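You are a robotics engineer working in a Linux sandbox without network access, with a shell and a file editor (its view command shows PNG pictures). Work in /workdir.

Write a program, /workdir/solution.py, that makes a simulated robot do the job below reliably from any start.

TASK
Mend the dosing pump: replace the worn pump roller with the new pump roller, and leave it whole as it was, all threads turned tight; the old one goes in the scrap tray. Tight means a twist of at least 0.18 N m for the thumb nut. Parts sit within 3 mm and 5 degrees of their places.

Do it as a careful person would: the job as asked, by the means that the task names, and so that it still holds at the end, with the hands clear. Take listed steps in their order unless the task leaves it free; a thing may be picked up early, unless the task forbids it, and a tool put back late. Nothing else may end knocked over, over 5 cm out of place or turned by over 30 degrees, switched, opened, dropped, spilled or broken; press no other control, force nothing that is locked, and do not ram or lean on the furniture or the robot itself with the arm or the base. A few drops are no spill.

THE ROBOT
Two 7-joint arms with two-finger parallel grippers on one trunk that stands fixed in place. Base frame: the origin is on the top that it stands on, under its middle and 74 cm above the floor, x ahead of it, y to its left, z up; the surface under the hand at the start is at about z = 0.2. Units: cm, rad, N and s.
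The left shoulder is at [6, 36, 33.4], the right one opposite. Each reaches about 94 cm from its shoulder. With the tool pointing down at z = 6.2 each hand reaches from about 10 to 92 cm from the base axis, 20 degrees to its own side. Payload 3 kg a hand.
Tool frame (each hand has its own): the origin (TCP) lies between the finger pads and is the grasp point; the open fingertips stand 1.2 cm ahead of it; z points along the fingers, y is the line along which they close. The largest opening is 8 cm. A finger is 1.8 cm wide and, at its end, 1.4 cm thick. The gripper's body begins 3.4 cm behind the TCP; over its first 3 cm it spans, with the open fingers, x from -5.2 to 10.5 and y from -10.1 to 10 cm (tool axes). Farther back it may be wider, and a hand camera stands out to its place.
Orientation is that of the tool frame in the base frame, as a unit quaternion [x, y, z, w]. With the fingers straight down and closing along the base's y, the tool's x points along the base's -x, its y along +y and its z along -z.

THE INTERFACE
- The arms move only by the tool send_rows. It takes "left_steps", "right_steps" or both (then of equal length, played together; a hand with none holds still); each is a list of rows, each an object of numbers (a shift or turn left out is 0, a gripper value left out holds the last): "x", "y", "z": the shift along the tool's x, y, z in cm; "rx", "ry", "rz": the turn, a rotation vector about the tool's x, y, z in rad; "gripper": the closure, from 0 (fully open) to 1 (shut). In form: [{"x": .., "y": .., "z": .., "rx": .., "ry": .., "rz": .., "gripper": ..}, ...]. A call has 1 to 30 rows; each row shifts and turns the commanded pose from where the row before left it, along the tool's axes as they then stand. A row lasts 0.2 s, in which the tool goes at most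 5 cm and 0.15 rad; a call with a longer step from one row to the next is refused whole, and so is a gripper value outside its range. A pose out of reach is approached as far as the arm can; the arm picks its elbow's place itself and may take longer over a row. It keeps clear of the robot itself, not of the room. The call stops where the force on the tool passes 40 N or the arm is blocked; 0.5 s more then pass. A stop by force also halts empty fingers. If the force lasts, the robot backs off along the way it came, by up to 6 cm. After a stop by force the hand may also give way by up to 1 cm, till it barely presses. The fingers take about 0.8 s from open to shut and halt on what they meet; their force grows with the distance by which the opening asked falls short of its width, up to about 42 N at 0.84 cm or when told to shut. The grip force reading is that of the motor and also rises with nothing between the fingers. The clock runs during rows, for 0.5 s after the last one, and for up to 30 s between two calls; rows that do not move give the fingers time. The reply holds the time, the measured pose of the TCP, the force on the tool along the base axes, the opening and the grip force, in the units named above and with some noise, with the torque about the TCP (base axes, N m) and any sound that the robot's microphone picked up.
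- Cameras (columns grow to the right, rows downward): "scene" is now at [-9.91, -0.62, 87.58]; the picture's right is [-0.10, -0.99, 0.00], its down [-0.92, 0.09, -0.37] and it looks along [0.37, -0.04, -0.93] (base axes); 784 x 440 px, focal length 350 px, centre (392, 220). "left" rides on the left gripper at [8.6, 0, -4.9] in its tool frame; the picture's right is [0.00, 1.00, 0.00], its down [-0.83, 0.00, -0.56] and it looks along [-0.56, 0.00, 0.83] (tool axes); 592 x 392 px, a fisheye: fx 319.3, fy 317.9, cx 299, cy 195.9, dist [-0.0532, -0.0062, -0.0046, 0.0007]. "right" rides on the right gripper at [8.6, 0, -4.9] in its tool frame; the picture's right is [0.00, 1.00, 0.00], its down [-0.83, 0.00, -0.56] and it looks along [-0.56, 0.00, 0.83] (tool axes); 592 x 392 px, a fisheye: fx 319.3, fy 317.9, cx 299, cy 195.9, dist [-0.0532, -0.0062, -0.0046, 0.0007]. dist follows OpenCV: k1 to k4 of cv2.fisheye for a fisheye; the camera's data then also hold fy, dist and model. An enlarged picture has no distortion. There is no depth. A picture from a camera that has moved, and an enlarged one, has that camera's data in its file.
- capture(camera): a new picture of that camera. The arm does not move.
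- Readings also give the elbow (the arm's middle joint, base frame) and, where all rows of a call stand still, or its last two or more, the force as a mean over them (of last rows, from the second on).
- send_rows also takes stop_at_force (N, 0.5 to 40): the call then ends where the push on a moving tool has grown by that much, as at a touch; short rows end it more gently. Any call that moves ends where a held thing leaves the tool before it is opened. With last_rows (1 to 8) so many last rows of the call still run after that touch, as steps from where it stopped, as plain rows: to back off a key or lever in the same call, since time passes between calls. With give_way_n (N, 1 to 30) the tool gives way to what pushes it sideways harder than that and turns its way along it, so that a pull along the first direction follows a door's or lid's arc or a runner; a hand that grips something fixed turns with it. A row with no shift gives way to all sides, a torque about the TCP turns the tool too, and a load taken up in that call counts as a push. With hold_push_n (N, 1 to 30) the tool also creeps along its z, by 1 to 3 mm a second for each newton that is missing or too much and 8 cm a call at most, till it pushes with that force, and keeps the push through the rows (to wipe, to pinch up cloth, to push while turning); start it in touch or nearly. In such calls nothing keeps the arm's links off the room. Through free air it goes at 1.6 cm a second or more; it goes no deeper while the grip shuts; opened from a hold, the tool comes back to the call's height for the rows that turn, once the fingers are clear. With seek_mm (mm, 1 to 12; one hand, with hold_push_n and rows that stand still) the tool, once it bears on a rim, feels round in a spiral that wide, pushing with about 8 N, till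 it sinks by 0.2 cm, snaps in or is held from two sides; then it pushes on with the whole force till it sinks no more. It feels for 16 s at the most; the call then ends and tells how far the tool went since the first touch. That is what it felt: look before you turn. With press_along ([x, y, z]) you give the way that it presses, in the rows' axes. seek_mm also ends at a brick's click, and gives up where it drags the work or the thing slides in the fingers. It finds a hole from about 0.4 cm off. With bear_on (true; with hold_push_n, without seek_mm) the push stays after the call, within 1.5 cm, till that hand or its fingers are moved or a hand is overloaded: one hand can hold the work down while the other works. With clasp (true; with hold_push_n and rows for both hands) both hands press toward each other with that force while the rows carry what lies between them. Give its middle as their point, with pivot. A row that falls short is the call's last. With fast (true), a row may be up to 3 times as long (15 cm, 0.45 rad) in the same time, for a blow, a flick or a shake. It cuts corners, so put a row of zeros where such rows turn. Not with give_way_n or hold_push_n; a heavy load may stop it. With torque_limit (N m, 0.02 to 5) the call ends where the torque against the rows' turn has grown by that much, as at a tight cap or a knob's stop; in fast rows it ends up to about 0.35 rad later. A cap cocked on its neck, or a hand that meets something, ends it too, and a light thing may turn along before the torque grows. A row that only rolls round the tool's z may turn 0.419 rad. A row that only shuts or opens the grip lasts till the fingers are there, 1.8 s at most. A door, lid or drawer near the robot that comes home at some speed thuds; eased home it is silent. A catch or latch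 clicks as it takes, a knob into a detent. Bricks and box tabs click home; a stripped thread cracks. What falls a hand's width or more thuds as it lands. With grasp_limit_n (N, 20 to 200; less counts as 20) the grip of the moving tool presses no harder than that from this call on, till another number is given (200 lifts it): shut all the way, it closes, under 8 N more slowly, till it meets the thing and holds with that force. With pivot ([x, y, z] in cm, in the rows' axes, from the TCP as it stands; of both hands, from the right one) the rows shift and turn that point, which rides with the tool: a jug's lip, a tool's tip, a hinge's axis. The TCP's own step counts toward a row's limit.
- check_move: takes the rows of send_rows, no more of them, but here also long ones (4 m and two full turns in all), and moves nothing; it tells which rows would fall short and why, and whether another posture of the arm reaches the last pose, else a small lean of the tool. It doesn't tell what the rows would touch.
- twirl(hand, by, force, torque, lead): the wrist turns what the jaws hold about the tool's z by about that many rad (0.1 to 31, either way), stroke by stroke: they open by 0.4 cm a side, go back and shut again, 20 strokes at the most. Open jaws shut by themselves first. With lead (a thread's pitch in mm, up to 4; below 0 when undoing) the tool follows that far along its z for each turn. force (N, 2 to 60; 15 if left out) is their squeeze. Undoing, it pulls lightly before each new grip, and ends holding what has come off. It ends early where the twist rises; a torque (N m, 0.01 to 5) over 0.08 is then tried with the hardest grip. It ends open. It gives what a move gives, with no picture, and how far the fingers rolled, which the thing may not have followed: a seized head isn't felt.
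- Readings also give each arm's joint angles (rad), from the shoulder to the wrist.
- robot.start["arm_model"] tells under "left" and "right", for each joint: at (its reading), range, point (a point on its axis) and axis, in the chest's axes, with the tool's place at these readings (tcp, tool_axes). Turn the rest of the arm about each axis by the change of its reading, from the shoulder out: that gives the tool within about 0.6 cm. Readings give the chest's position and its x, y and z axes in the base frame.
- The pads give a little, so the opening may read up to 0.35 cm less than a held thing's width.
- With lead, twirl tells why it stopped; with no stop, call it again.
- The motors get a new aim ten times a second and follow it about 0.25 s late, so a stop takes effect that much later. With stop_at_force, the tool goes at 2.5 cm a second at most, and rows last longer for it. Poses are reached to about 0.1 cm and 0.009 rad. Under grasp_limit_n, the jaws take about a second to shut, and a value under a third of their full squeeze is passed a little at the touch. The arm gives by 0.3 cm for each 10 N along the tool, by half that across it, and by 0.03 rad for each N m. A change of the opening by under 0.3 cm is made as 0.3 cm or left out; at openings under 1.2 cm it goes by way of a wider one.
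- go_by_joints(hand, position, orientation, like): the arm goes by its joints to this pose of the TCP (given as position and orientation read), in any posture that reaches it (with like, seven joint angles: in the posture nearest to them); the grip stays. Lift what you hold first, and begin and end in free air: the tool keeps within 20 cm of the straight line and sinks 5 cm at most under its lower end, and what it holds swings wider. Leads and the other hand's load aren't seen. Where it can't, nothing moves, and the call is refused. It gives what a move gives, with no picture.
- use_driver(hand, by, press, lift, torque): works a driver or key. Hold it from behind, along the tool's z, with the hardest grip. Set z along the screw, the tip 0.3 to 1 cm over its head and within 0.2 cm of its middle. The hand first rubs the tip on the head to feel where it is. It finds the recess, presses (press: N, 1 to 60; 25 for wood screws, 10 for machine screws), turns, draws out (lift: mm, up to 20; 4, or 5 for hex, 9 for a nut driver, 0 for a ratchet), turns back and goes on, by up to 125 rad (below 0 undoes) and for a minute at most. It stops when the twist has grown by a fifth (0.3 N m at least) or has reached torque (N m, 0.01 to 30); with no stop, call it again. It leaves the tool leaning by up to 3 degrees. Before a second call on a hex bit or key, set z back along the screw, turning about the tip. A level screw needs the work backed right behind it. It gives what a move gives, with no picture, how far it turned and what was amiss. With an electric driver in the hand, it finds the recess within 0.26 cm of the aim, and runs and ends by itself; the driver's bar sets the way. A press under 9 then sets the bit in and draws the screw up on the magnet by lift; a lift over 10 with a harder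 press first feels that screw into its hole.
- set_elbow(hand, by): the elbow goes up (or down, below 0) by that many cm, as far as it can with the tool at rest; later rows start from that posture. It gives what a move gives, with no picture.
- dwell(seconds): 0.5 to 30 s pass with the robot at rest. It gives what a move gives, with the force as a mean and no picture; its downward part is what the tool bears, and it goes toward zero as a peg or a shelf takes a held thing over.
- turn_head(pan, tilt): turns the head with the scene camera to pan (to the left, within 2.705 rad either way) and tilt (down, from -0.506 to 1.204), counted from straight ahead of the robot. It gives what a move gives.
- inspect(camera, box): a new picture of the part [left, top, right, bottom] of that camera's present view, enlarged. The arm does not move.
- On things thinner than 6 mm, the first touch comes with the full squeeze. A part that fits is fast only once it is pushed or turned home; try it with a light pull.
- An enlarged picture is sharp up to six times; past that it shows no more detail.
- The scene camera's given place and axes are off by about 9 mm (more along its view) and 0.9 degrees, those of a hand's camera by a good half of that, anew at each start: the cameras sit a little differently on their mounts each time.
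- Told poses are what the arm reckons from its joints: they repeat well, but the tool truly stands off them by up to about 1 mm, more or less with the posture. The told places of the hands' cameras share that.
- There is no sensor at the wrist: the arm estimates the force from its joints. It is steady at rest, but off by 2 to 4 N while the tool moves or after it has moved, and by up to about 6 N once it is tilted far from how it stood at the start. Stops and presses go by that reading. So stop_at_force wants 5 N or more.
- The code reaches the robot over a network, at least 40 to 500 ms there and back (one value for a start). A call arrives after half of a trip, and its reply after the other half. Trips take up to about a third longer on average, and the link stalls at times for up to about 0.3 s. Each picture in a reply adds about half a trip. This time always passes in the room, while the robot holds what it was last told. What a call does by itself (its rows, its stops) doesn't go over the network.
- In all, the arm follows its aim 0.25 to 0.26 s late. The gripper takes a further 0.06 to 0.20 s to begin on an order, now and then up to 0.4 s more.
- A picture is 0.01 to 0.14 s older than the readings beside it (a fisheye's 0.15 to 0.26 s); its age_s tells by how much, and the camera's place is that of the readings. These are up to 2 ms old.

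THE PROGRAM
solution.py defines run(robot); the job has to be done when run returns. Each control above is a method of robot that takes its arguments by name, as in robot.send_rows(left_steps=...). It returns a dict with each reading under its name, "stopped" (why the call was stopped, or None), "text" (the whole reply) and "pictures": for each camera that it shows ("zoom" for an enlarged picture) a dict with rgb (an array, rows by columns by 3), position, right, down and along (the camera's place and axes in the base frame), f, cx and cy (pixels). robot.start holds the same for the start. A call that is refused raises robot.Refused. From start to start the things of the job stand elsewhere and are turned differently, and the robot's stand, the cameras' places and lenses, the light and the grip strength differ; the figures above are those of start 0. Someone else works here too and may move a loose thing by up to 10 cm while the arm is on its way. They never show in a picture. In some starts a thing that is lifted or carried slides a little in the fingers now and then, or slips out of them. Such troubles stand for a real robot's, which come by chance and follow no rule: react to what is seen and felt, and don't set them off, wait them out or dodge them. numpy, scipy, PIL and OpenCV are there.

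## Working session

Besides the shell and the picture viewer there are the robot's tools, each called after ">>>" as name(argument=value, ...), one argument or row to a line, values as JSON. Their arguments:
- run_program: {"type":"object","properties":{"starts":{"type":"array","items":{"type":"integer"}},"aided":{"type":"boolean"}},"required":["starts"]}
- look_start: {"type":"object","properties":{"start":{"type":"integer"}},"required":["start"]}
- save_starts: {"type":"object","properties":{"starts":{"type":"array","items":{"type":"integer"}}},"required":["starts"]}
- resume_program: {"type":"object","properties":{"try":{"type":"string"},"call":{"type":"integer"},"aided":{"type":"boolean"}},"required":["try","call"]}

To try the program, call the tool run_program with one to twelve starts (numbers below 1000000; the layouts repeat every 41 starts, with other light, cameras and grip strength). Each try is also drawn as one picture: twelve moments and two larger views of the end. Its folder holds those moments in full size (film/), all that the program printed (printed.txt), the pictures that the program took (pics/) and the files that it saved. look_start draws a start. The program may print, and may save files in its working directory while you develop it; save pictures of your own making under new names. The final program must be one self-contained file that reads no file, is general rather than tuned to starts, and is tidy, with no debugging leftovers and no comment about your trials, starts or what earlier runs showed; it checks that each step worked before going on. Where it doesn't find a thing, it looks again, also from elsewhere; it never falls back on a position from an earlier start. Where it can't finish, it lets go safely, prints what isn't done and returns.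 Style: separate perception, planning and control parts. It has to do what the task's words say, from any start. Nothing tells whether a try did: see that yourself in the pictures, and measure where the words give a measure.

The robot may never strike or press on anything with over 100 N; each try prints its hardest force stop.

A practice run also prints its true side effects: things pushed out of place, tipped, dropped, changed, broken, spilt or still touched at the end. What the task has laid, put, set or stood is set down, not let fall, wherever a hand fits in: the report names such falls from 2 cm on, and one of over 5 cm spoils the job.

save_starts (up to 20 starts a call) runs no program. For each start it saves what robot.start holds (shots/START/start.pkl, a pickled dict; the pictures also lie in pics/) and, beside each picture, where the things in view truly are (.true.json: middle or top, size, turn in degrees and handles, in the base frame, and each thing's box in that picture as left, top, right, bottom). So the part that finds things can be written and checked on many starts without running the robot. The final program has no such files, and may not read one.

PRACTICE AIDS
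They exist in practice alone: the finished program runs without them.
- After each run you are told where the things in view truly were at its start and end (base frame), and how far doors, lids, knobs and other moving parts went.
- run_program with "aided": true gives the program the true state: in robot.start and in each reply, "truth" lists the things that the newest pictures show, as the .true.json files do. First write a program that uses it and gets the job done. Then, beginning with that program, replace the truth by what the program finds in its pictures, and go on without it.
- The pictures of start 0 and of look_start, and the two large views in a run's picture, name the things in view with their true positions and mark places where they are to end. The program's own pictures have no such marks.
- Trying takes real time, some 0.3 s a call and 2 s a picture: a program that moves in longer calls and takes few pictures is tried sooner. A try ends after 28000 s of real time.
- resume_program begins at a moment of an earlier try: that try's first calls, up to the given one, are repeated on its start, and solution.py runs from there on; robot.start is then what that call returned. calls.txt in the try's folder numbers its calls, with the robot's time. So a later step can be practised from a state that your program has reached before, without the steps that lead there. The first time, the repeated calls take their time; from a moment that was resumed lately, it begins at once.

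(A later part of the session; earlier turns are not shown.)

```bash
cd /workdir && cat src/4_planning.py
```

```text
# ======================================================================================================
# Planning
# ======================================================================================================

FINGERS_DOWN = turn(y=np.pi)
SPINS = np.array(turned(np.eye(4), 24))
CAMERA_IN_HAND = np.array([[8.6, 0.0, -4.9]])
HOVER = 3.2                                    # a grasp or a set-down begins this far above its place
FINGER_ROOM = 1.2                              # the jaws open by this much more than a thing's width
ARM_MARGIN = 1.2                               # the robot keeps its own parts this far apart
EFFORT = np.array([0.2, 0.2, 0.2, 0.2, 0.5, 0.2, 0.2])  # what speaks against turning each joint by 1 rad
REST_POSTURE = np.array([0, -0.2, 0, 2.1, 0, 1.24, -0.8])
CAMERA_POST = cylinder(6.0, 0, 70).moved(turn(y=-0.2))


def balls_in_box(low, high, radius):
    """Rows (x, y, z, radius) of overlapping balls that fill a box."""
    lines = [np.linspace(a + radius, b - radius, int(np.ceil((b - a - 2.01 * radius) / (1.5 * radius))) + 1)
             for a, b in zip(low, high)]
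    return np.array(list(product(*lines, [radius])))


def balls_along(start, end, radius):
    middles = np.linspace(start, end, int(norm(np.subtract(end, start)) / (0.8 * radius)) + 2)
    return np.column_stack([middles, np.full(len(middles), radius)])


HAND_BODY = np.concatenate([
    balls_in_box((-2.6, -10.4, -6.6), (2.6, 10.4, -3.4), 1.6),
    balls_in_box((-3.3, -10.9, -12.2), (3.3, 10.9, -5.6), 3.3),
    balls_in_box((-5.8, -2.2, -8.6), (-2.4, 2.2, -4.1), 1.3),
    balls_along((3.0, 0, -9.8), (8.0, 0, -7.5), 1.2), [(9.0, 0, -6.7, 2.5)]])
FINGER = np.concatenate([balls_in_box((-0.9, 0, -1.0), (0.9, 1.4, 1.2), 0.4),
                         balls_in_box((-1.0, 0.2, -3.4), (1.0, 2.6, -0.4), 1.0)])


def hand_balls(opening, load=None, held=None):
    """The hand in the tool frame, with the shape `load` at the pose `held` in it."""
    finger = FINGER + [0, opening / 2, 0, 0]
    balls = [HAND_BODY, finger, finger * [1, -1, 1, 1]]
    for solid in load.solids if load else []:
        for side in (-1, 1):
            rim = rounded_rectangle(side * solid.half[2], *solid.half[:2], solid.rounding)[::3]
            balls.append(np.pad(transform(held @ solid.pose, rim), ((0, 0), (0, 1))))
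    return np.concatenate(balls)


def angle_about(axis, start, end):
    return np.arctan2(np.cross(start, end) @ axis, (start * end).sum(-1) - (start @ axis) * (end @ axis))


def two_turns(first, second, start, end, branch):
    """The angles about two crossing axes that take `start` to `end`; NaN where there are none."""
    cos, normal = first @ second, np.cross(first, second)
    a = (cos * (start @ second) - end @ first) / (cos ** 2 - 1)
    b = (cos * (end @ first) - start @ second) / (cos ** 2 - 1)
    with np.errstate(invalid="ignore"):
        c = branch * np.sqrt((1 - a ** 2 - b ** 2 - 2 * a * b * cos) / (normal @ normal))
    between = np.outer(a, first) + np.outer(b, second) + np.outer(c, normal)
    return angle_about(first, between, end), angle_about(second, start, between)


class Arm:
    """The kinematics and the bulk of one arm."""

    def __init__(self, start, side):
        model = start["arm_model"][side]
        chest = make_pose(start["chest position"], np.transpose(start["chest axes"]))
        self.zero = np.array(model["at"])
        self.low, self.high = np.transpose(model["range"])
        self.points = transform(chest, np.array(model["point"]))
        self.axes = unit(model["axis"] @ chest[:3, :3].T)
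        self.tool_at_zero = chest @ make_pose(model["tcp"], Rotation.from_matrix(model["tool_axes"]).inv().as_matrix())
        self.shoulder, self.elbow, self.wrist = shoulder, elbow, wrist = self.points[1::2]
        self.trunk = np.concatenate([balls_along(shoulder * [1, 1, 0.3], shoulder, 6.8),
                                     balls_along(shoulder * [1, 1, 0], shoulder * [1, 1, 0] - [8, 0, 0], 10)])
        flange, crown = transform(self.tool_at_zero, np.array([[0, 0, -14.0], [0, 0, -25.0]]))
        self.limbs = [
            (1, balls_along(shoulder - 7 * self.axes[1], shoulder + 7 * self.axes[1], 6.8)),
            (3, balls_along(shoulder, elbow, 7.5)),
            (4, balls_along(elbow - 6 * self.axes[3], elbow + 6 * self.axes[3], 6.5)),
            (4, balls_along(elbow, (elbow + wrist) / 2, 6.0)),
            (5, balls_along((elbow + 2 * wrist) / 3, wrist, 6.0)),
            (5, balls_along(wrist + 7.5 * self.axes[5], (wrist + elbow) / 2 + 4 * self.axes[5], 5.5)),
            (6, balls_along(flange, crown, 5.2)),
            (7, balls_along(*transform(self.tool_at_zero, np.array([[0, -3.0, -13.0], [0, -6.0, -13.0]])), 3.8))]

    def spin(self, joint, by):
        return rotation(np.outer(np.nan_to_num(by), self.axes[joint]))

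    def links(self, postures):
        """How each link, from the base to the hand, has moved from its place at `zero`."""
        moves = [np.eye(4)]
        for joint, point in enumerate(self.points):
            spin = self.spin(joint, postures[:, joint] - self.zero[joint])
            moves.append(moves[-1] @ make_pose(point - spin @ point, spin))
        return moves

    def tool(self, postures):
        return self.links(postures)[-1] @ self.tool_at_zero

    def balls(self, postures, hand, first_link=1):
        """The middles (posture, ball, 3) and the radii of the balls that make up the arm and the hand."""
        moves = self.links(postures)
        parts = [(moves[link], balls) for link, balls in self.limbs if link >= first_link]
        parts.append((moves[-1] @ self.tool_at_zero, hand))
        return (np.concatenate([transform(move, balls[:, :3]) for move, balls in parts], 1),
                np.concatenate([balls[:, 3] for _, balls in parts]))

    def postures(self, pose):
        """The postures that reach the pose, for closely spaced angles of the last joint."""
        rolls = np.arange(self.low[6], self.high[6], 0.05) - self.zero[6]
        by7, wrist_branch, shoulder_branch = np.array(list(product(rolls, (-1, 1), (-1, 1)))).T
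        unroll = self.spin(6, -by7)
        link6 = pose @ inv(self.tool_at_zero) @ make_pose(self.points[6] - unroll @ self.points[6], unroll)
        back = transform(inv(link6), self.shoulder[None])[:, 0] - self.wrist
        upper, lower = self.shoulder - self.elbow, self.wrist - self.elbow
        with np.errstate(invalid="ignore"):
            bend = np.arccos((upper @ upper + lower @ lower - (back ** 2).sum(1)) / (2 * norm(upper) * norm(lower)))
        bend_at_zero = angle_about(self.axes[3], lower, upper)
        by4 = bend_at_zero - np.sign(bend_at_zero) * bend
        by5, by6 = two_turns(*self.axes[4:6], unit(back), unit(upper @ self.spin(3, by4) - lower), wrist_branch)
        link3 = link6[:, :3, :3] @ inv(self.spin(3, by4) @ self.spin(4, by5) @ self.spin(5, by6))
        by1, by2 = two_turns(*self.axes[:2], self.axes[2], link3 @ self.axes[2], shoulder_branch)
        twist = inv(self.spin(0, by1) @ self.spin(1, by2)) @ link3
        by3 = angle_about(self.axes[2], self.axes[3], twist @ self.axes[3])
        postures = self.zero + np.stack([by1, by2, by3, by4, by5, by6, by7], 1)
        postures = self.low + (postures[np.isfinite(postures).all(1)] - self.low) % (2 * np.pi)
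        return postures[self.slack(postures).min(1) > 0.02]

    def slack(self, postures):
        return np.minimum(postures - self.low, self.high - postures)

    def strain(self, postures):
        """How awkward each posture is: joints near their ends, and a twisted upper arm."""
        return 8 * (np.maximum(0.5 - self.slack(postures), 0) ** 2).sum(1) + 0.5 * np.abs(postures[:, 2])

    def track(self, postures, poses):
        """The postures nearest to the given ones that reach the poses, or None if one falls short."""
        for _ in range(25):
            moves = self.links(postures)
            tool = moves[-1] @ self.tool_at_zero
            error = np.hstack([(place_of(poses) - place_of(tool)) / 30, rotation_vector(poses @ inv(tool))])
            if np.abs(error).max() < 0.005:
                return postures
            axes = np.stack([move[:, :3, :3] @ axis for move, axis in zip(moves[1:], self.axes)], 1)
            points = np.concatenate([transform(move, point[None]) for move, point in zip(moves[1:], self.points)], 1)
            rates = np.concatenate([np.cross(axes, place_of(tool)[:, None] - points) / 30, axes], 2)
            step = (error[:, None] @ np.linalg.pinv(rates))[:, 0]
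            postures = np.clip(postures + np.clip(step, -0.3, 0.3), self.low, self.high)
        return None


@dataclass
class Obstacles:
    """All that is in the way. Beyond `examined` cm from `middle`, tall things are taken to stand."""
    solids: list
    balls: np.ndarray
    middle: np.ndarray
    examined: float

    def to_things(self, points):
        flat = points.reshape(-1, 3)
        distances = [(cdist(flat, self.balls[:, :3]) - self.balls[:, 3]).min(1)]
        return np.min(distances + [solid.distance(flat) for solid in self.solids], 0).reshape(points.shape[:-1])

    def distance(self, points):
        beyond = norm((points - self.middle)[..., :2], axis=-1) - self.examined
        return np.minimum(self.to_things(points), points[..., 2] - np.clip(2 * beyond, BENCH, 30))

    def room(self, balls, poses):
        return (self.distance(transform(poses, balls[:, :3])) - balls[:, 3]).min(-1)

    def in_sight(self, points, eyes):
        """Whether nothing stands between each point and its eye."""
        ways = unit(eyes - points)
        return (self.to_things(np.linspace(points + ways, eyes - 5 * ways, 50)) > 0).all(0)


class Stance(NamedTuple):
    cost: float
    pose: np.ndarray                           # of the tool at work
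    posture: np.ndarray                        # from which the tool goes there in a straight line


def raised(poses, by):
    """The tool poses moved up, as nearly as that goes without a shift along the jaws."""
    jaws = poses[..., :3, 1]
    return make_pose(place_of(poses) + by * unit(UP - jaws * jaws[..., 2:]), poses[..., :3, :3])


def between(start, end, step):
    return np.linspace(start, end, int(np.abs(end - start).max() / step) + 2)


@dataclass
class Planner:
    """Plans for one arm, from its present posture and with the hand as it now is."""
    arm: Arm
    posture: np.ndarray
    hand: np.ndarray
    obstacles: Obstacles
    missed: np.ndarray                         # postures that the arm has failed to get to

    def room(self, postures, hand):
        """The least distance of the arm from everything, its own trunk included, at each posture."""
        middles, radii = self.arm.balls(postures, hand, first_link=4)
        moves = self.arm.links(postures)
        own = [(moves[0], self.arm.trunk)] + [(moves[link], balls) for link, balls in self.arm.limbs[:2]]
        rooms = [(self.obstacles.distance(middles) - radii).min(1)]
        for (move, balls), first_link in zip(own, (5, 5, 6)):
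            outer, outer_radii = self.arm.balls(postures, HAND_BODY, first_link)
            gaps = cdist(transform(inv(move), outer).reshape(-1, 3), balls[:, :3]) - balls[:, 3] - ARM_MARGIN
            rooms.append((gaps.min(1).reshape(len(postures), -1) - outer_radii).min(1))
        return np.min(rooms, 0)

    def stance(self, poses, hand, hover=0.0, least_room=0.05, costs=0.0, choice=12):
        """The best of the tool poses that the arm reaches, from `hover` above; None if there is none."""
        clear = (transform(poses, hand[:, :3])[..., 2] - hand[:, 3]).min(1) > BENCH + least_room
        poses, costs = poses[clear], np.broadcast_to(costs, len(clear))[clear]
        if not clear.any():
            return None
        rooms = np.min([self.obstacles.room(hand, raised(poses, by)) for by in {0, hover / 2, hover}], 0)
        here = self.arm.tool(self.posture[None])[0]
        costs = (costs + 1.5 * np.maximum(2.5 - self.obstacles.room(HAND_BODY, poses), 0)
                 + 2 * np.maximum(1 - rooms, 0) + 10 * np.maximum(0.1 - rooms, 0))
        order = np.argsort(costs + 0.2 * norm(rotation_vector(poses @ inv(here)), axis=1))
        options = (self.reach(poses[i], hand, hover, costs[i]) for i in order if rooms[i] > least_room)
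        return min(islice(filter(None, options), choice), key=lambda stance: stance.cost, default=None)

    def reach(self, pose, hand, hover, cost):
        at_work = self.arm.postures(pose)
        above = self.arm.postures(raised(pose, hover)) if hover and len(at_work) else at_work
        if not len(above):
            return None
        gaps = cdist(above, at_work)
        at_work = at_work[gaps.argmin(1)]
        costs = (cost + np.maximum(self.arm.strain(above), self.arm.strain(at_work)) + gaps.min(1)
                 + np.abs(above - self.posture) @ EFFORT
                 + sum((cdist(above[:, :joints], self.missed[:, :joints]) < 0.6).sum(1) for joints in (6, 7)))
        best = costs.argsort()[:12:3]
        rooms = self.room(np.concatenate([above[best], at_work[best]]), HAND_BODY).reshape(2, -1).min(0)
        costs = np.where((rooms > 0.05) & (gaps.min(1)[best] < 0.5), costs[best] + np.maximum(3 - rooms, 0), np.inf)
        return Stance(costs.min(), pose, above[best[costs.argmin()]]) if costs.min() < np.inf else None

    def passage_test(self, goal, margin):
        """A test for paths to the goal: they keep the margin, or what room there is near their ends."""
        ends = np.array([self.posture, goal])
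        at_ends = self.room(ends, self.hand) - 0.3

        def is_free(postures):
            needed = np.minimum((at_ends + 3 * cdist(postures, ends)).min(1), margin)
            return (self.room(postures, self.hand) > needed).all()
        return is_free

    def straight_way(self, goal):
        """Tool poses that go up, across and down to the goal posture, as low as is safe; or None."""
        is_free = self.passage_test(goal, 1.2)
        start, end = place_of(self.arm.tool(np.array([self.posture, goal])))
        count = int(max(norm(end - start), np.abs(goal - self.posture).max() / 0.07)) + 2
        crossing = np.linspace(self.posture, goal, count)
        for rise in (0, 1, 2, 4, 6, 9, 13, 18):
            over = [np.append(point[:2], max(start[2], end[2]) + rise) for point in (start, end)]
            climb, descent = between(start, over[0], 1.0), between(over[1], end, 1.0)
            guesses = np.pad(crossing, ((len(climb), len(descent)), (0, 0)), "edge")
            poses = make_pose(np.concatenate([climb, np.linspace(*over, count), descent]),
                              self.arm.tool(guesses)[:, :3, :3])
            postures = self.arm.track(guesses, poses)
            if postures is None or np.abs(np.diff(postures, axis=0)).max() > 0.2:
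                return None
            if is_free(postures):
                return poses
        return None

    def joint_way(self, goal, rise, random):
        """Postures that lead to the goal by free, even turns of the joints (two random trees), if any do.

        The tool goes no more than `rise` cm above the higher end of the way.
        """
        is_free = self.passage_test(goal, 2.0)
        ceiling = self.arm.tool(np.array([self.posture, goal]))[:, 2, 3].max() + rise

        def joined(start, end):
            return (self.arm.tool(between(start, end, 0.25))[:, 2, 3].max() < ceiling
                    and all(is_free(between(start, end, step)) for step in (0.25, 0.03)))

        trees = [[[self.posture]], [[goal]]]
        way = [self.posture, goal] if joined(self.posture, goal) else None
        for attempt in range(50 * rise):
            if way:
                break
            tree, other = trees[attempt % 2], trees[1 - attempt % 2]
            branch = tree[random.integers(len(tree))]
            tip = np.clip(branch[-1] + random.normal(0, 0.3, 7), self.arm.low + 0.03, self.arm.high - 0.03)
            if joined(branch[-1], tip):
                tree.append(branch + [tip])
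                nearest = min(other, key=lambda branch: norm(branch[-1] - tip))
                if joined(tip, nearest[-1]):
                    way = (tree[-1] + nearest[::-1])[::-1 if attempt % 2 else 1]
        if not way:
            return []
        way = np.concatenate([between(start, end, 0.15) for start, end in zip(way, way[1:])])
        steps, at = [], 0
        while at < len(way) - 1:
            onward = next((i for i in range(len(way) - 1, at + 1, -1) if joined(way[at], way[i])), at + 1)
            steps.extend(between(way[at], way[onward], 0.6)[1:])
            at = onward
        return steps

    def viewpoint(self, point, heights, unlike=()):
        """A stance from which the hand's camera sees the point, from another side than the eyes `unlike`."""
        slants = [(0, np.eye(4))] + [(1.0, turn(y=lean)) for lean in (-0.3, 0.3)]
        options = list(product(enumerate(heights), (0, 4, -4), slants, SPINS))
        poses = np.array([make_pose(point) @ spin @ slant @ shift(aside, 0, height) @ FINGERS_DOWN
                          for (_, height), aside, (_, slant), spin in options])
        costs = np.array([0.6 * rank + 0.2 * abs(aside) + cost for (rank, _), aside, (cost, _), _ in options])
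        eyes = transform(poses, CAMERA_IN_HAND)[:, 0]
        directions = unit(eyes - point)
        good = self.obstacles.in_sight(point, eyes) & (directions[:, 2] > 0.65)
        for eye in unlike:
            costs += 10 * np.maximum(0.65 - norm(directions - unit(eye - point), axis=1), 0)
        return self.stance(poses[good], self.hand, least_room=0.8, costs=costs[good])

    def out_of_the_way(self, point):
        """A posture at rest that leaves the space over the point to the other arm; None if it is left already."""
        bearings = np.arange(self.arm.low[0] + 0.1, self.arm.high[0], 0.1)
        postures = np.vstack([self.posture, REST_POSTURE + np.outer(bearings, np.eye(7)[0])])
        middles, radii = self.arm.balls(postures, HAND_BODY[::6])
        gaps = np.where(middles[..., 2] < 55, norm((middles - point)[..., :2], axis=-1) - radii, np.inf)
        costs = ((np.maximum(1 - gaps / 45, 0) ** 2).sum(1) + 0.5 * np.maximum(15 - gaps.min(1), 0)
                 + 0.1 * np.abs(postures - self.posture).max(1))
        return postures[costs.argmin()] if costs.min() < costs[0] - 0.15 else None


def symmetries(shape):
    """The turns that leave a thing as it is."""
    if shape is COVER:
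        return np.eye(4)[None]
    flipped = [shift(z=shape.height) @ turn(y=np.pi) @ SPINS] if shape.reversible else []
    return np.concatenate([SPINS] + flipped)


def grips(shape):
    """Pairs of the tool's pose on a thing and the width between the jaws, best first."""
    from_above = shift(z=shape.grip) @ FINGERS_DOWN
    if shape is COVER:
        return [(spin @ from_above, shape.width) for spin in sorted(SPINS, key=lambda spin: abs(spin[0, 1]))]
    leaning = [from_above @ turn(y=lean) for lean in (0, -0.2, 0.2)]
    slanted = [shift(z=shape.waist) @ FINGERS_DOWN @ turn(y=side * np.radians(slant)) @ shift(z=-back)
               for slant in (20, 35, 45, 55, 65, 90, 120) for back in (0.2, 0.6) for side in (-1, 1)]
    anyhow = [(shift(z=shape.height / 2) @ turn(y=np.pi / 2) @ turn(z=side * skew) @ turn(y=lean) @ shift(z=-0.5),
               shape.height * np.sin(skew) + shape.width * abs(np.cos(skew)))
              for lean in (0, -0.45, 0.45) for skew in np.radians([90, 20, 160, 70, 110, 45, 135]) for side in (-1, 1)]
    return [(grip, shape.width) for grip in leaning + slanted] + anyhow


class Places(NamedTuple):
    """Poses at which a thing may be put down, and what speaks against each."""
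    poses: np.ndarray
    costs: np.ndarray


def attitudes(shape, lying=False):
    """The ways to set a thing down on a level top at the origin: upright or nearly, or else on its side along x."""
    if lying:
        poses = shape.rests[-1] @ symmetries(shape)[::3]
        return Places(poses, np.zeros(len(poses)))
    leans = {COVER: [0], NUT: [0, -0.15, 0.15]}.get(shape, [0, -0.17, 0.17, -0.35, 0.35])
    poses = np.concatenate([SPINS @ shift(z=abs(lean)) @ turn(y=lean) for lean in leans])
    return Places(poses, np.repeat(25 * np.abs(leans), len(SPINS)))


def onward_grips(shape, lying):
    """The tool poses that take a thing on from such an attitude: from above, or so that it can be stood up."""
    if not lying:
        return SPINS @ grips(shape)[0][0]
    balls = hand_balls(shape.width + FINGER_ROOM)

    def above_ground(poses):
        return poses[(transform(poses, balls[:, :3])[..., 2] - balls[:, 3]).min(1) > 0.1]

    return np.concatenate([above_ground(attitudes(shape, lying).poses @ grip) for grip, width in grips(shape)
                           if width == shape.width and len(above_ground(attitudes(shape).poses @ grip))])


def spread_over(frames, places):
    """The places as they lie in each of the frames, which have costs of their own."""
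    return Places((np.reshape(frames.poses, (-1, 1, 4, 4)) @ places.poses).reshape(-1, 4, 4),
                  np.add.outer(frames.costs, places.costs).ravel())


@dataclass(eq=False)
class Thing:
    name: str
    shape: Shape
    pose: np.ndarray = None                    # None while it is held or has to be looked for
    last: np.ndarray = None                    # the last pose that it was known to have


class Scene:
    """What is known of the things on the bench."""

    def __init__(self):
        self.pump, self.leaflet = Thing("pump", PUMP), Thing("leaflet", LEAFLET)
        self.tray, self.cover = Thing("scrap tray", TRAY), Thing("cover", COVER)
        self.new_roller, self.worn_roller = Thing("new roller", NEW_ROLLER), Thing("worn roller", WORN_ROLLER)
        self.nuts = [Thing("first thumb nut", NUT), Thing("second thumb nut", NUT)]
        self.loose = [self.tray, self.cover, self.new_roller, self.worn_roller, *self.nuts]
        self.rotor = []                        # solids inside the pump
        self.examined = 38.0
        self.spots = self.bare = None          # points on the bench, and how far round each it was seen bare

    @property
    def middle(self):
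        return place_of(self.pump.pose)

    def obstacles(self, balls, without=None):
        things = [thing for thing in [self.pump, self.leaflet, *self.loose] if thing.pose is not None]
        solids = [solid.moved(thing.pose) for thing in things if thing is not without for solid in thing.shape.solids]
        if self.leaflet.pose is None:
            return Obstacles([CAMERA_POST], balls, np.zeros(3), 0.0)
        return Obstacles(solids + self.rotor + [CAMERA_POST], balls, self.middle, self.examined)

    def free_spots(self, thing, obstacles, arms):
        """Bare spots near the pump, off the arms' bases and in reach of the first arm, each with its cost."""
        size = thing.shape.radius
        room = obstacles.to_things(self.spots + 0.5 * UP) - size
        away = norm(self.spots - self.middle, axis=1)
        costs = (0.1 * away + 0.5 * np.maximum(5 - room, 0)
                 + 4 * np.maximum(1 - self.bare / size, 0) + 100 * (room < 0.1 * (9 - size) ** 2 - 1))
        reaches = cdist([arm.shoulder[:2] for arm in arms], self.spots[:, :2])
        costs += 0.5 * np.maximum(26 - reaches.min(0), 0) + 0.1 * np.maximum(38 - reaches[0], 0)
        costs += np.maximum(reaches[0] - 73, 0) + 0.5 * np.maximum(away - 24, 0)
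        chosen = []
        for index in costs.argsort():
            if costs[index] < 100 and (norm(self.spots[chosen] - self.spots[index], axis=1) > 3.5).all():
                chosen.append(index)
                yield self.spots[index], costs[index]

    def in_tray(self, thing):
        offset = place_of(inv(self.tray.pose) @ make_pose(thing.shape.middle_at(thing.pose)))
        return (np.abs(offset) < [4.0, 4.7, 2.0]).all()
```

```bash
cd /workdir && cut -c1-330 runs/012_start4/out.txt | head -50; cat dev/wrap.py | head -120
```

```text
[0]    .pic 0 zoom
[0] joint_way: 3 rise 60 from [ 0.09 -0.93 -0.38  2.82 -0.32  1.23 -0.04] to [ 0.94 -0.2   0.    2.1   0.    1.24 -0.8 ] (pic 0, cpu 0.1)
[3]    .2 go_by_joints l 0 {} [42.71 29.55 40.46] F [0.2 1.3 0.2] Mz 0.03 w 8.01 q [ 0.43 -0.64 -0.19  2.48 -0.2   1.24 -0.42]   
[3]    REFUSED go_by_joints it found no way there; nothing moved {'hand': 'left', 'position': [39.69606540386368, 3.7861086991911392, 45.39280791589614], 'orientation': [0.7164185539977623, 0.6957427775069542, 0.03387326551409756, 0.03923066298287267], 'like': [0.8090959460303475, -0.34961563678121854, -0.01744105060192687, 2.14
[3]    check_move: left hand would fall short: row 4, 5 (row 4: the arm would meet the other arm; short by 1.1 cm and 0.035 rad; no clear posture reaches the last pose from here)
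[3] SAY Trying again, as the left arm was stopped: it finds no way.
[3]    .pic 1 zoom
[3] joint_way: 2 rise 60 from [ 0.43 -0.64 -0.19  2.48 -0.2   1.24 -0.42] to [ 0.94 -0.2   0.    2.1   0.    1.24 -0.8 ] (pic 1, cpu 0.0)
[3]    REFUSED go_by_joints it found no way there; nothing moved {'hand': 'left', 'position': [42.1956664162435, 3.497618872045365, 46.488572148331144], 'orientation': [0.7046711182071768, 0.7072502996919604, -0.0027603699623348853, 0.05681557099906964], 'like': [0.8015297873288314, -0.30833429682232594, -0.06417841380161121, 2.
[3]    check_move: left hand would fall short: row 5, 6 (row 5: the arm would meet the other arm; short by 2.7 cm and 0.087 rad; no clear posture reaches the last pose from here)
[3] SAY Trying again, as the left arm was stopped: it finds no way.
[3]    .pic 2 zoom
[3] joint_way: 2 rise 60 from [ 0.43 -0.64 -0.19  2.48 -0.2   1.24 -0.42] to [ 0.94 -0.2   0.    2.1   0.    1.24 -0.8 ] (pic 2, cpu 0.0)
[3]    REFUSED go_by_joints it found no way there; nothing moved {'hand': 'left', 'position': [43.01761467043436, 1.9292568195371835, 44.752827439075375], 'orientation': [0.6897722228851287, 0.7216482287066053, -0.006926684103008836, 0.058224870872028524], 'like': [0.8880680527673424, -0.25978621153398074, -0.1338580795058809, 2
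[3]    check_move: left hand would fall short: row 5, 6 (row 5: the arm would meet the other arm; short by 4.7 cm and 0.14 rad; no clear posture reaches the last pose from here)
[3] SAY Trying again, as the left arm was stopped: it finds no way.
[3]    .pic 3 zoom
[3] joint_way: 2 rise 60 from [ 0.43 -0.64 -0.19  2.48 -0.2   1.24 -0.42] to [ 0.94 -0.2   0.    2.1   0.    1.24 -0.8 ] (pic 3, cpu 0.1)
[3]    REFUSED go_by_joints it found no way there; nothing moved {'hand': 'left', 'position': [41.870854799759975, 2.559922593227448, 47.08232079140886], 'orientation': [0.679875359633003, 0.7275369159860352, 0.02191553365762109, 0.0893265952890013], 'like': [0.844080645732165, -0.3347652065057062, -0.06663308938548151, 2.118299
[3]    check_move: left hand would fall short: row 5, 6 (row 5: the arm would meet the other arm; short by 4.2 cm and 0.105 rad; no clear posture reaches the last pose from here)
[3] SAY Trying again, as the left arm was stopped: it finds no way.
[3]    .pic 4 zoom
[3] joint_way: 2 rise 60 from [ 0.43 -0.64 -0.19  2.48 -0.2   1.24 -0.42] to [ 0.94 -0.2   0.    2.1   0.    1.24 -0.8 ] (pic 4, cpu 0.1)
[3]    REFUSED go_by_joints it found no way there; nothing moved {'hand': 'left', 'position': [37.26700978621729, 2.9594015702738403, 46.16214612593418], 'orientation': [0.7312330513582047, 0.6811437433774141, 0.03585380802630356, 0.007478630167699917], 'like': [0.826385013402683, -0.34336562798298453, 0.014124229828085741, 2.10
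[3]    check_move: left hand would fall short: row 4, 5 (row 4: the arm would meet the other arm; short by 2.9 cm and 0.087 rad; no clear posture reaches the last pose from here)
[3] SAY Giving up, as the left arm was stopped: it finds no way.
[3] SAY Not done: look round, take off the nuts, take off the cover, scrap the worn roller, fit the new roller, put the cover back, screw the nuts tight.


# ---------------- development wrapper ----------------
import sys as _sys, pickle as _pickle, time as _time, traceback as _tb
np.set_printoptions(precision=2, suppress=True, linewidth=200)
_LOG = []; _ST = {'t': 0, 'truth': [], 'tag': ''}
_NAMES = {'first thumb nut': 'thumb nut', 'second thumb nut': 'thumb nut', 'cover': 'pump cover', 'new roller': 'pump roller', 'worn roller': 'worn pump roller', 'scrap tray': 'doser scrap'}
_OUT = None
def _say(*a):
    print(f"[{_ST['t']:.0f}]", *a, file=_OUT, flush=True)
def _err(thing, pose):
    if pose is None: return 'None'
    mid = thing.shape.middle_at(pose); s = f'{mid} lean {np.degrees(lean_of(pose)):.1f}'
    ts = [x for x in _ST['truth'] if x['name'] == _NAMES.get(thing.name)]
    if ts:
        x = min(ts, key=lambda x: norm(mid - x.get('centre', x.get('top'))))
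        s += f" ERR {mid - x.get('centre', x.get('top'))} truetilt {x.get('tilt')}"
        if thing.name == 'cover': s += f" yawerr {(np.degrees(np.arctan2(pose[1,0],pose[0,0])) - x['yaw']) % 180 - 90:.1f}"
    return s
class _Robot:
    def __init__(s, r): s.r = r; s.start = r.start; s.Refused = r.Refused; s.n = 0
    def __getattr__(s, name):
        def f(**k):
            s.n += 1
            try: r = getattr(s.r, name)(**k)
            except s.Refused as e:
                _say('   REFUSED', name, e, {a: b for a, b in k.items() if 'steps' not in a}); raise
            _ST['t'] = r.get('time_s', _ST['t'])
            if r.get('pictures'):
                t = r.get('truth', []); _ST['truth'] = t['things'] if isinstance(t, dict) else t
                for cam, p in r['pictures'].items():
                    p = dict(p); p['png'] = cv2.imencode('.jpg', p.pop('rgb'), [1, 97, cv2.IMWRITE_JPEG_SAMPLING_FACTOR, cv2.IMWRITE_JPEG_SAMPLING_FACTOR_444])[1]
                    _LOG.append(dict(tag=_ST['tag'], cam=k.get('camera'), pic=p, truth=_ST['truth'], mount={h.side: h.mount for h in _ST['job'].mover.hands}, head_error=_ST['job'].scout.head_error))
                    _say(f'   .pic {len(_LOG)-1} {cam}')
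            side = k.get('hand') or ('left' if 'left_steps' in k else 'right' if 'right_steps' in k else None)
            if side and side + '_position' in r:
                g = lambda n: np.array(r[side + '_' + n])
                _say(f"   .{s.n} {name} {side[0]} {len(k.get(side + '_steps', []))}", {a: (round(b, 2) if isinstance(b, float) else b) for a, b in k.items() if a not in ('hand', 'position', 'orientation', 'like') and 'steps' not in a}, g('position'), 'F', g('ft_force'), 'Mz', g('moment')[2], 'w', g('width'), 'q', g('joint angles'), r.get('fingers rolled', ''), ('STOP ' + r['stopped']) if r['stopped'] else '', r['text'].split('\n')[-1] if 'seek_mm' in k else '')
            if name == 'check_move' and 'fall short' in r['text']: _say('   check_move:', r['text'][:200])
            return r
        return f
def _trace(cls, name, show):
    old = getattr(cls, name)
    def new(self, *a, **k):
        t0 = _time.process_time(); out = old(self, *a, **k)
        s = show(self, out, *a, **k)
        if s is not None: _say(f'{name}: {s} (pic {len(_LOG)-1}, cpu {_time.process_time()-t0:.1f})')
        return out
    setattr(cls, name, new)
_refine = refine
def refine(*a, **k):
    out = _refine(*a, **k); _ST['score'] = out.score; return out
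_trace(Scout, 'examine', lambda s, o, h, t, g: f"{t.name} {o} sc {_ST['score']:.2f} {_err(t, t.pose)}")
_best_of = best_of
def best_of(s):
    out = _best_of(s); _ST['score'] = out.score; return out
_trace(Scout, 'confirm', lambda s, o, h, t: f"{t.name} {o} sc {_ST['score']:.2f} {_err(t, make_pose(o) @ t.pose)}")
_trace(Scout, 'check_load', lambda s, o, h: f"{h.load.name} sc {_ST['score']:.2f} held {place_of(h.held)} {np.degrees(np.arctan2(h.held[0,2], -h.held[2,2])):.1f} {_err(h.load, h.pose @ h.held)}")
_trace(Scout, 'survey_pump', lambda s, o: f"{s.mover.hands[0].side} {s.mover.hands[0].mount} {s.scene.middle} head {s.head_error} leaflet {place_of(s.scene.leaflet.pose)} bare {(s.scene.bare > 2).sum()}")
_trace(Scout, 'sightings', lambda s, o, v, t, p, h: f"{t.name} at {p} " + ' '.join(f'{x.score:.2f}{t.shape.middle_at(x.pose).round(1)}' for x in islice(distinct(o, t.shape), 3)) if h > 5 else None)
_trace(Fitter, 'plan_pick', lambda s, o, h, t, g: f"{t.name} {h.side} {type(g).__name__} " + (f"cost {o[0].cost:.1f} slant {np.degrees(np.arctan2(-o[1][0,2], -o[1][2,2])):.0f}" if o else 'none'))
_trace(Planner, 'joint_way', lambda s, o, g, rise, r: f"{len(o)} rise {rise} from {s.posture} to {g}")
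_print = print
def print(*a, **k):
    if 'file' not in k: _say('SAY', *a)
    _print(*a, **k)
def _main(robot):
    _ST['job'] = Repair(robot); _ST['job'].carry_out()
def run(robot):
    global _OUT
    _OUT = open('out.txt', 'w')
    try: _main(_Robot(robot))
    except Exception: _tb.print_exc(file=_OUT); _print('EXCEPTION')
    _OUT.close(); _pickle.dump(_LOG, open('log.pkl', 'wb'))
```

```bash
cd /workdir && for s in 17 1 28 6 24; do echo "== $s"; grep -E "check_move" runs/012_start$s/out.txt | cut -c1-210 | head -14; done
```

```text
== 17
[684]    check_move: right hand would fall short: row 2, 3, 4, 5 (row 2: the arm would meet the robot's body; short by 0.3 cm and 0.052 rad; no clear posture reaches the last pose from here; it does with the to
[700]    check_move: right hand would fall short: row 4 (row 4: the arm would meet the robot's body; short by 2.9 cm and 0.07 rad; no clear posture reaches the last pose from here; it does with the tool turned 
[719]    check_move: right hand would fall short: row 5 (row 5: the arm would meet the robot's body; short by 4.2 cm and 0.105 rad; no clear posture reaches the last pose from here; it does with the tool turned
[734]    check_move: right hand would fall short: row 3, 4, 5, 6 (row 3: the arm would meet the robot's body; short by 0.3 cm and 0.035 rad; no clear posture reaches the last pose from here; it does with the to
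[752]    check_move: right hand would fall short: row 5, 6 (row 5: the arm would meet the robot's body; short by 0.5 cm and 0.052 rad; no clear posture reaches the last pose from here; it does with the tool tur
[760]    check_move: right hand would fall short: row 4, 5 (row 4: the arm would meet the robot's body; short by 1.0 cm and 0.07 rad; no clear posture reaches the last pose from here; it does with the tool turn
[775]    check_move: right hand would fall short: row 12, 13, 14, 15, 16 (row 12: the arm would meet the robot's body; short by 0.3 cm and 0.052 rad; no clear posture reaches the last pose from here; it does wi
[778]    check_move: right hand would fall short: row 3, 4 (row 3: the arm would meet the robot's body; short by 2.1 cm and 0.052 rad; no clear posture reaches the last pose from here; it does with the tool tur
[798]    check_move: right hand would fall short: row 4, 5, 6, 7 (row 4: the arm would meet the robot's body; short by 0.4 cm and 0.07 rad; no clear posture reaches the last pose from here; it does with the too
[846]    check_move: right hand would fall short: row 3 (row 3: the arm would meet the robot's body; short by 4.6 cm and 0.052 rad; no clear posture reaches the last pose from here; it does with the tool turned
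== 1
[6]    check_move: right hand would fall short: row 3, 4, 5, 6 (row 3: the arm would meet the other arm; short by 2.0 cm and 0.052 rad; another posture of the arm reaches the last pose)
== 28
[668]    check_move: left hand would fall short: row 9, 13, 22 (row 9: the arm would meet the robot's body; short by 0.0 cm and 0.07 rad; another posture of the arm reaches the last pose)
[1203]    check_move: left hand would fall short: row 7 (row 7: the arm would meet the robot's body; short by 0.7 cm and 0.035 rad; no clear posture reaches the last pose from here; it does with the tool turned
[1261]    check_move: left hand would fall short: row 6 (row 6: the arm would meet the robot's body; short by 1.4 cm and 0.035 rad; no clear posture reaches the last pose from here; it does with the tool turned
[1396]    check_move: left hand would fall short: row 7 (row 7: the arm would meet the robot's body; short by 0.4 cm and 0.017 rad; no clear posture reaches the last pose from here; it does with the tool turned
[1507]    check_move: left hand would fall short: row 5 (row 5: the arm would meet the robot's body; short by 0.5 cm and 0.017 rad; no clear posture reaches the last pose from here; it does with the tool turned
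[1532]    check_move: left hand would fall short: row 6 (row 6: the arm would meet the robot's body; short by 2.3 cm and 0.07 rad; no clear posture reaches the last pose from here; it does with the tool turned 
[2026]    check_move: left hand would fall short: row 4 (row 4: the arm would meet the robot's body; short by 0.3 cm and 0.0 rad; no clear posture reaches the last pose from here; it does with the tool turned b
[2054]    check_move: left hand would fall short: row 12, 13, 14, 15, 16, 17, 18 (row 12: joint 4 at its end (1 is at the shoulder); short by 1.1 cm and 0.035 rad; another posture of the arm reaches the last po
== 6
== 24
```

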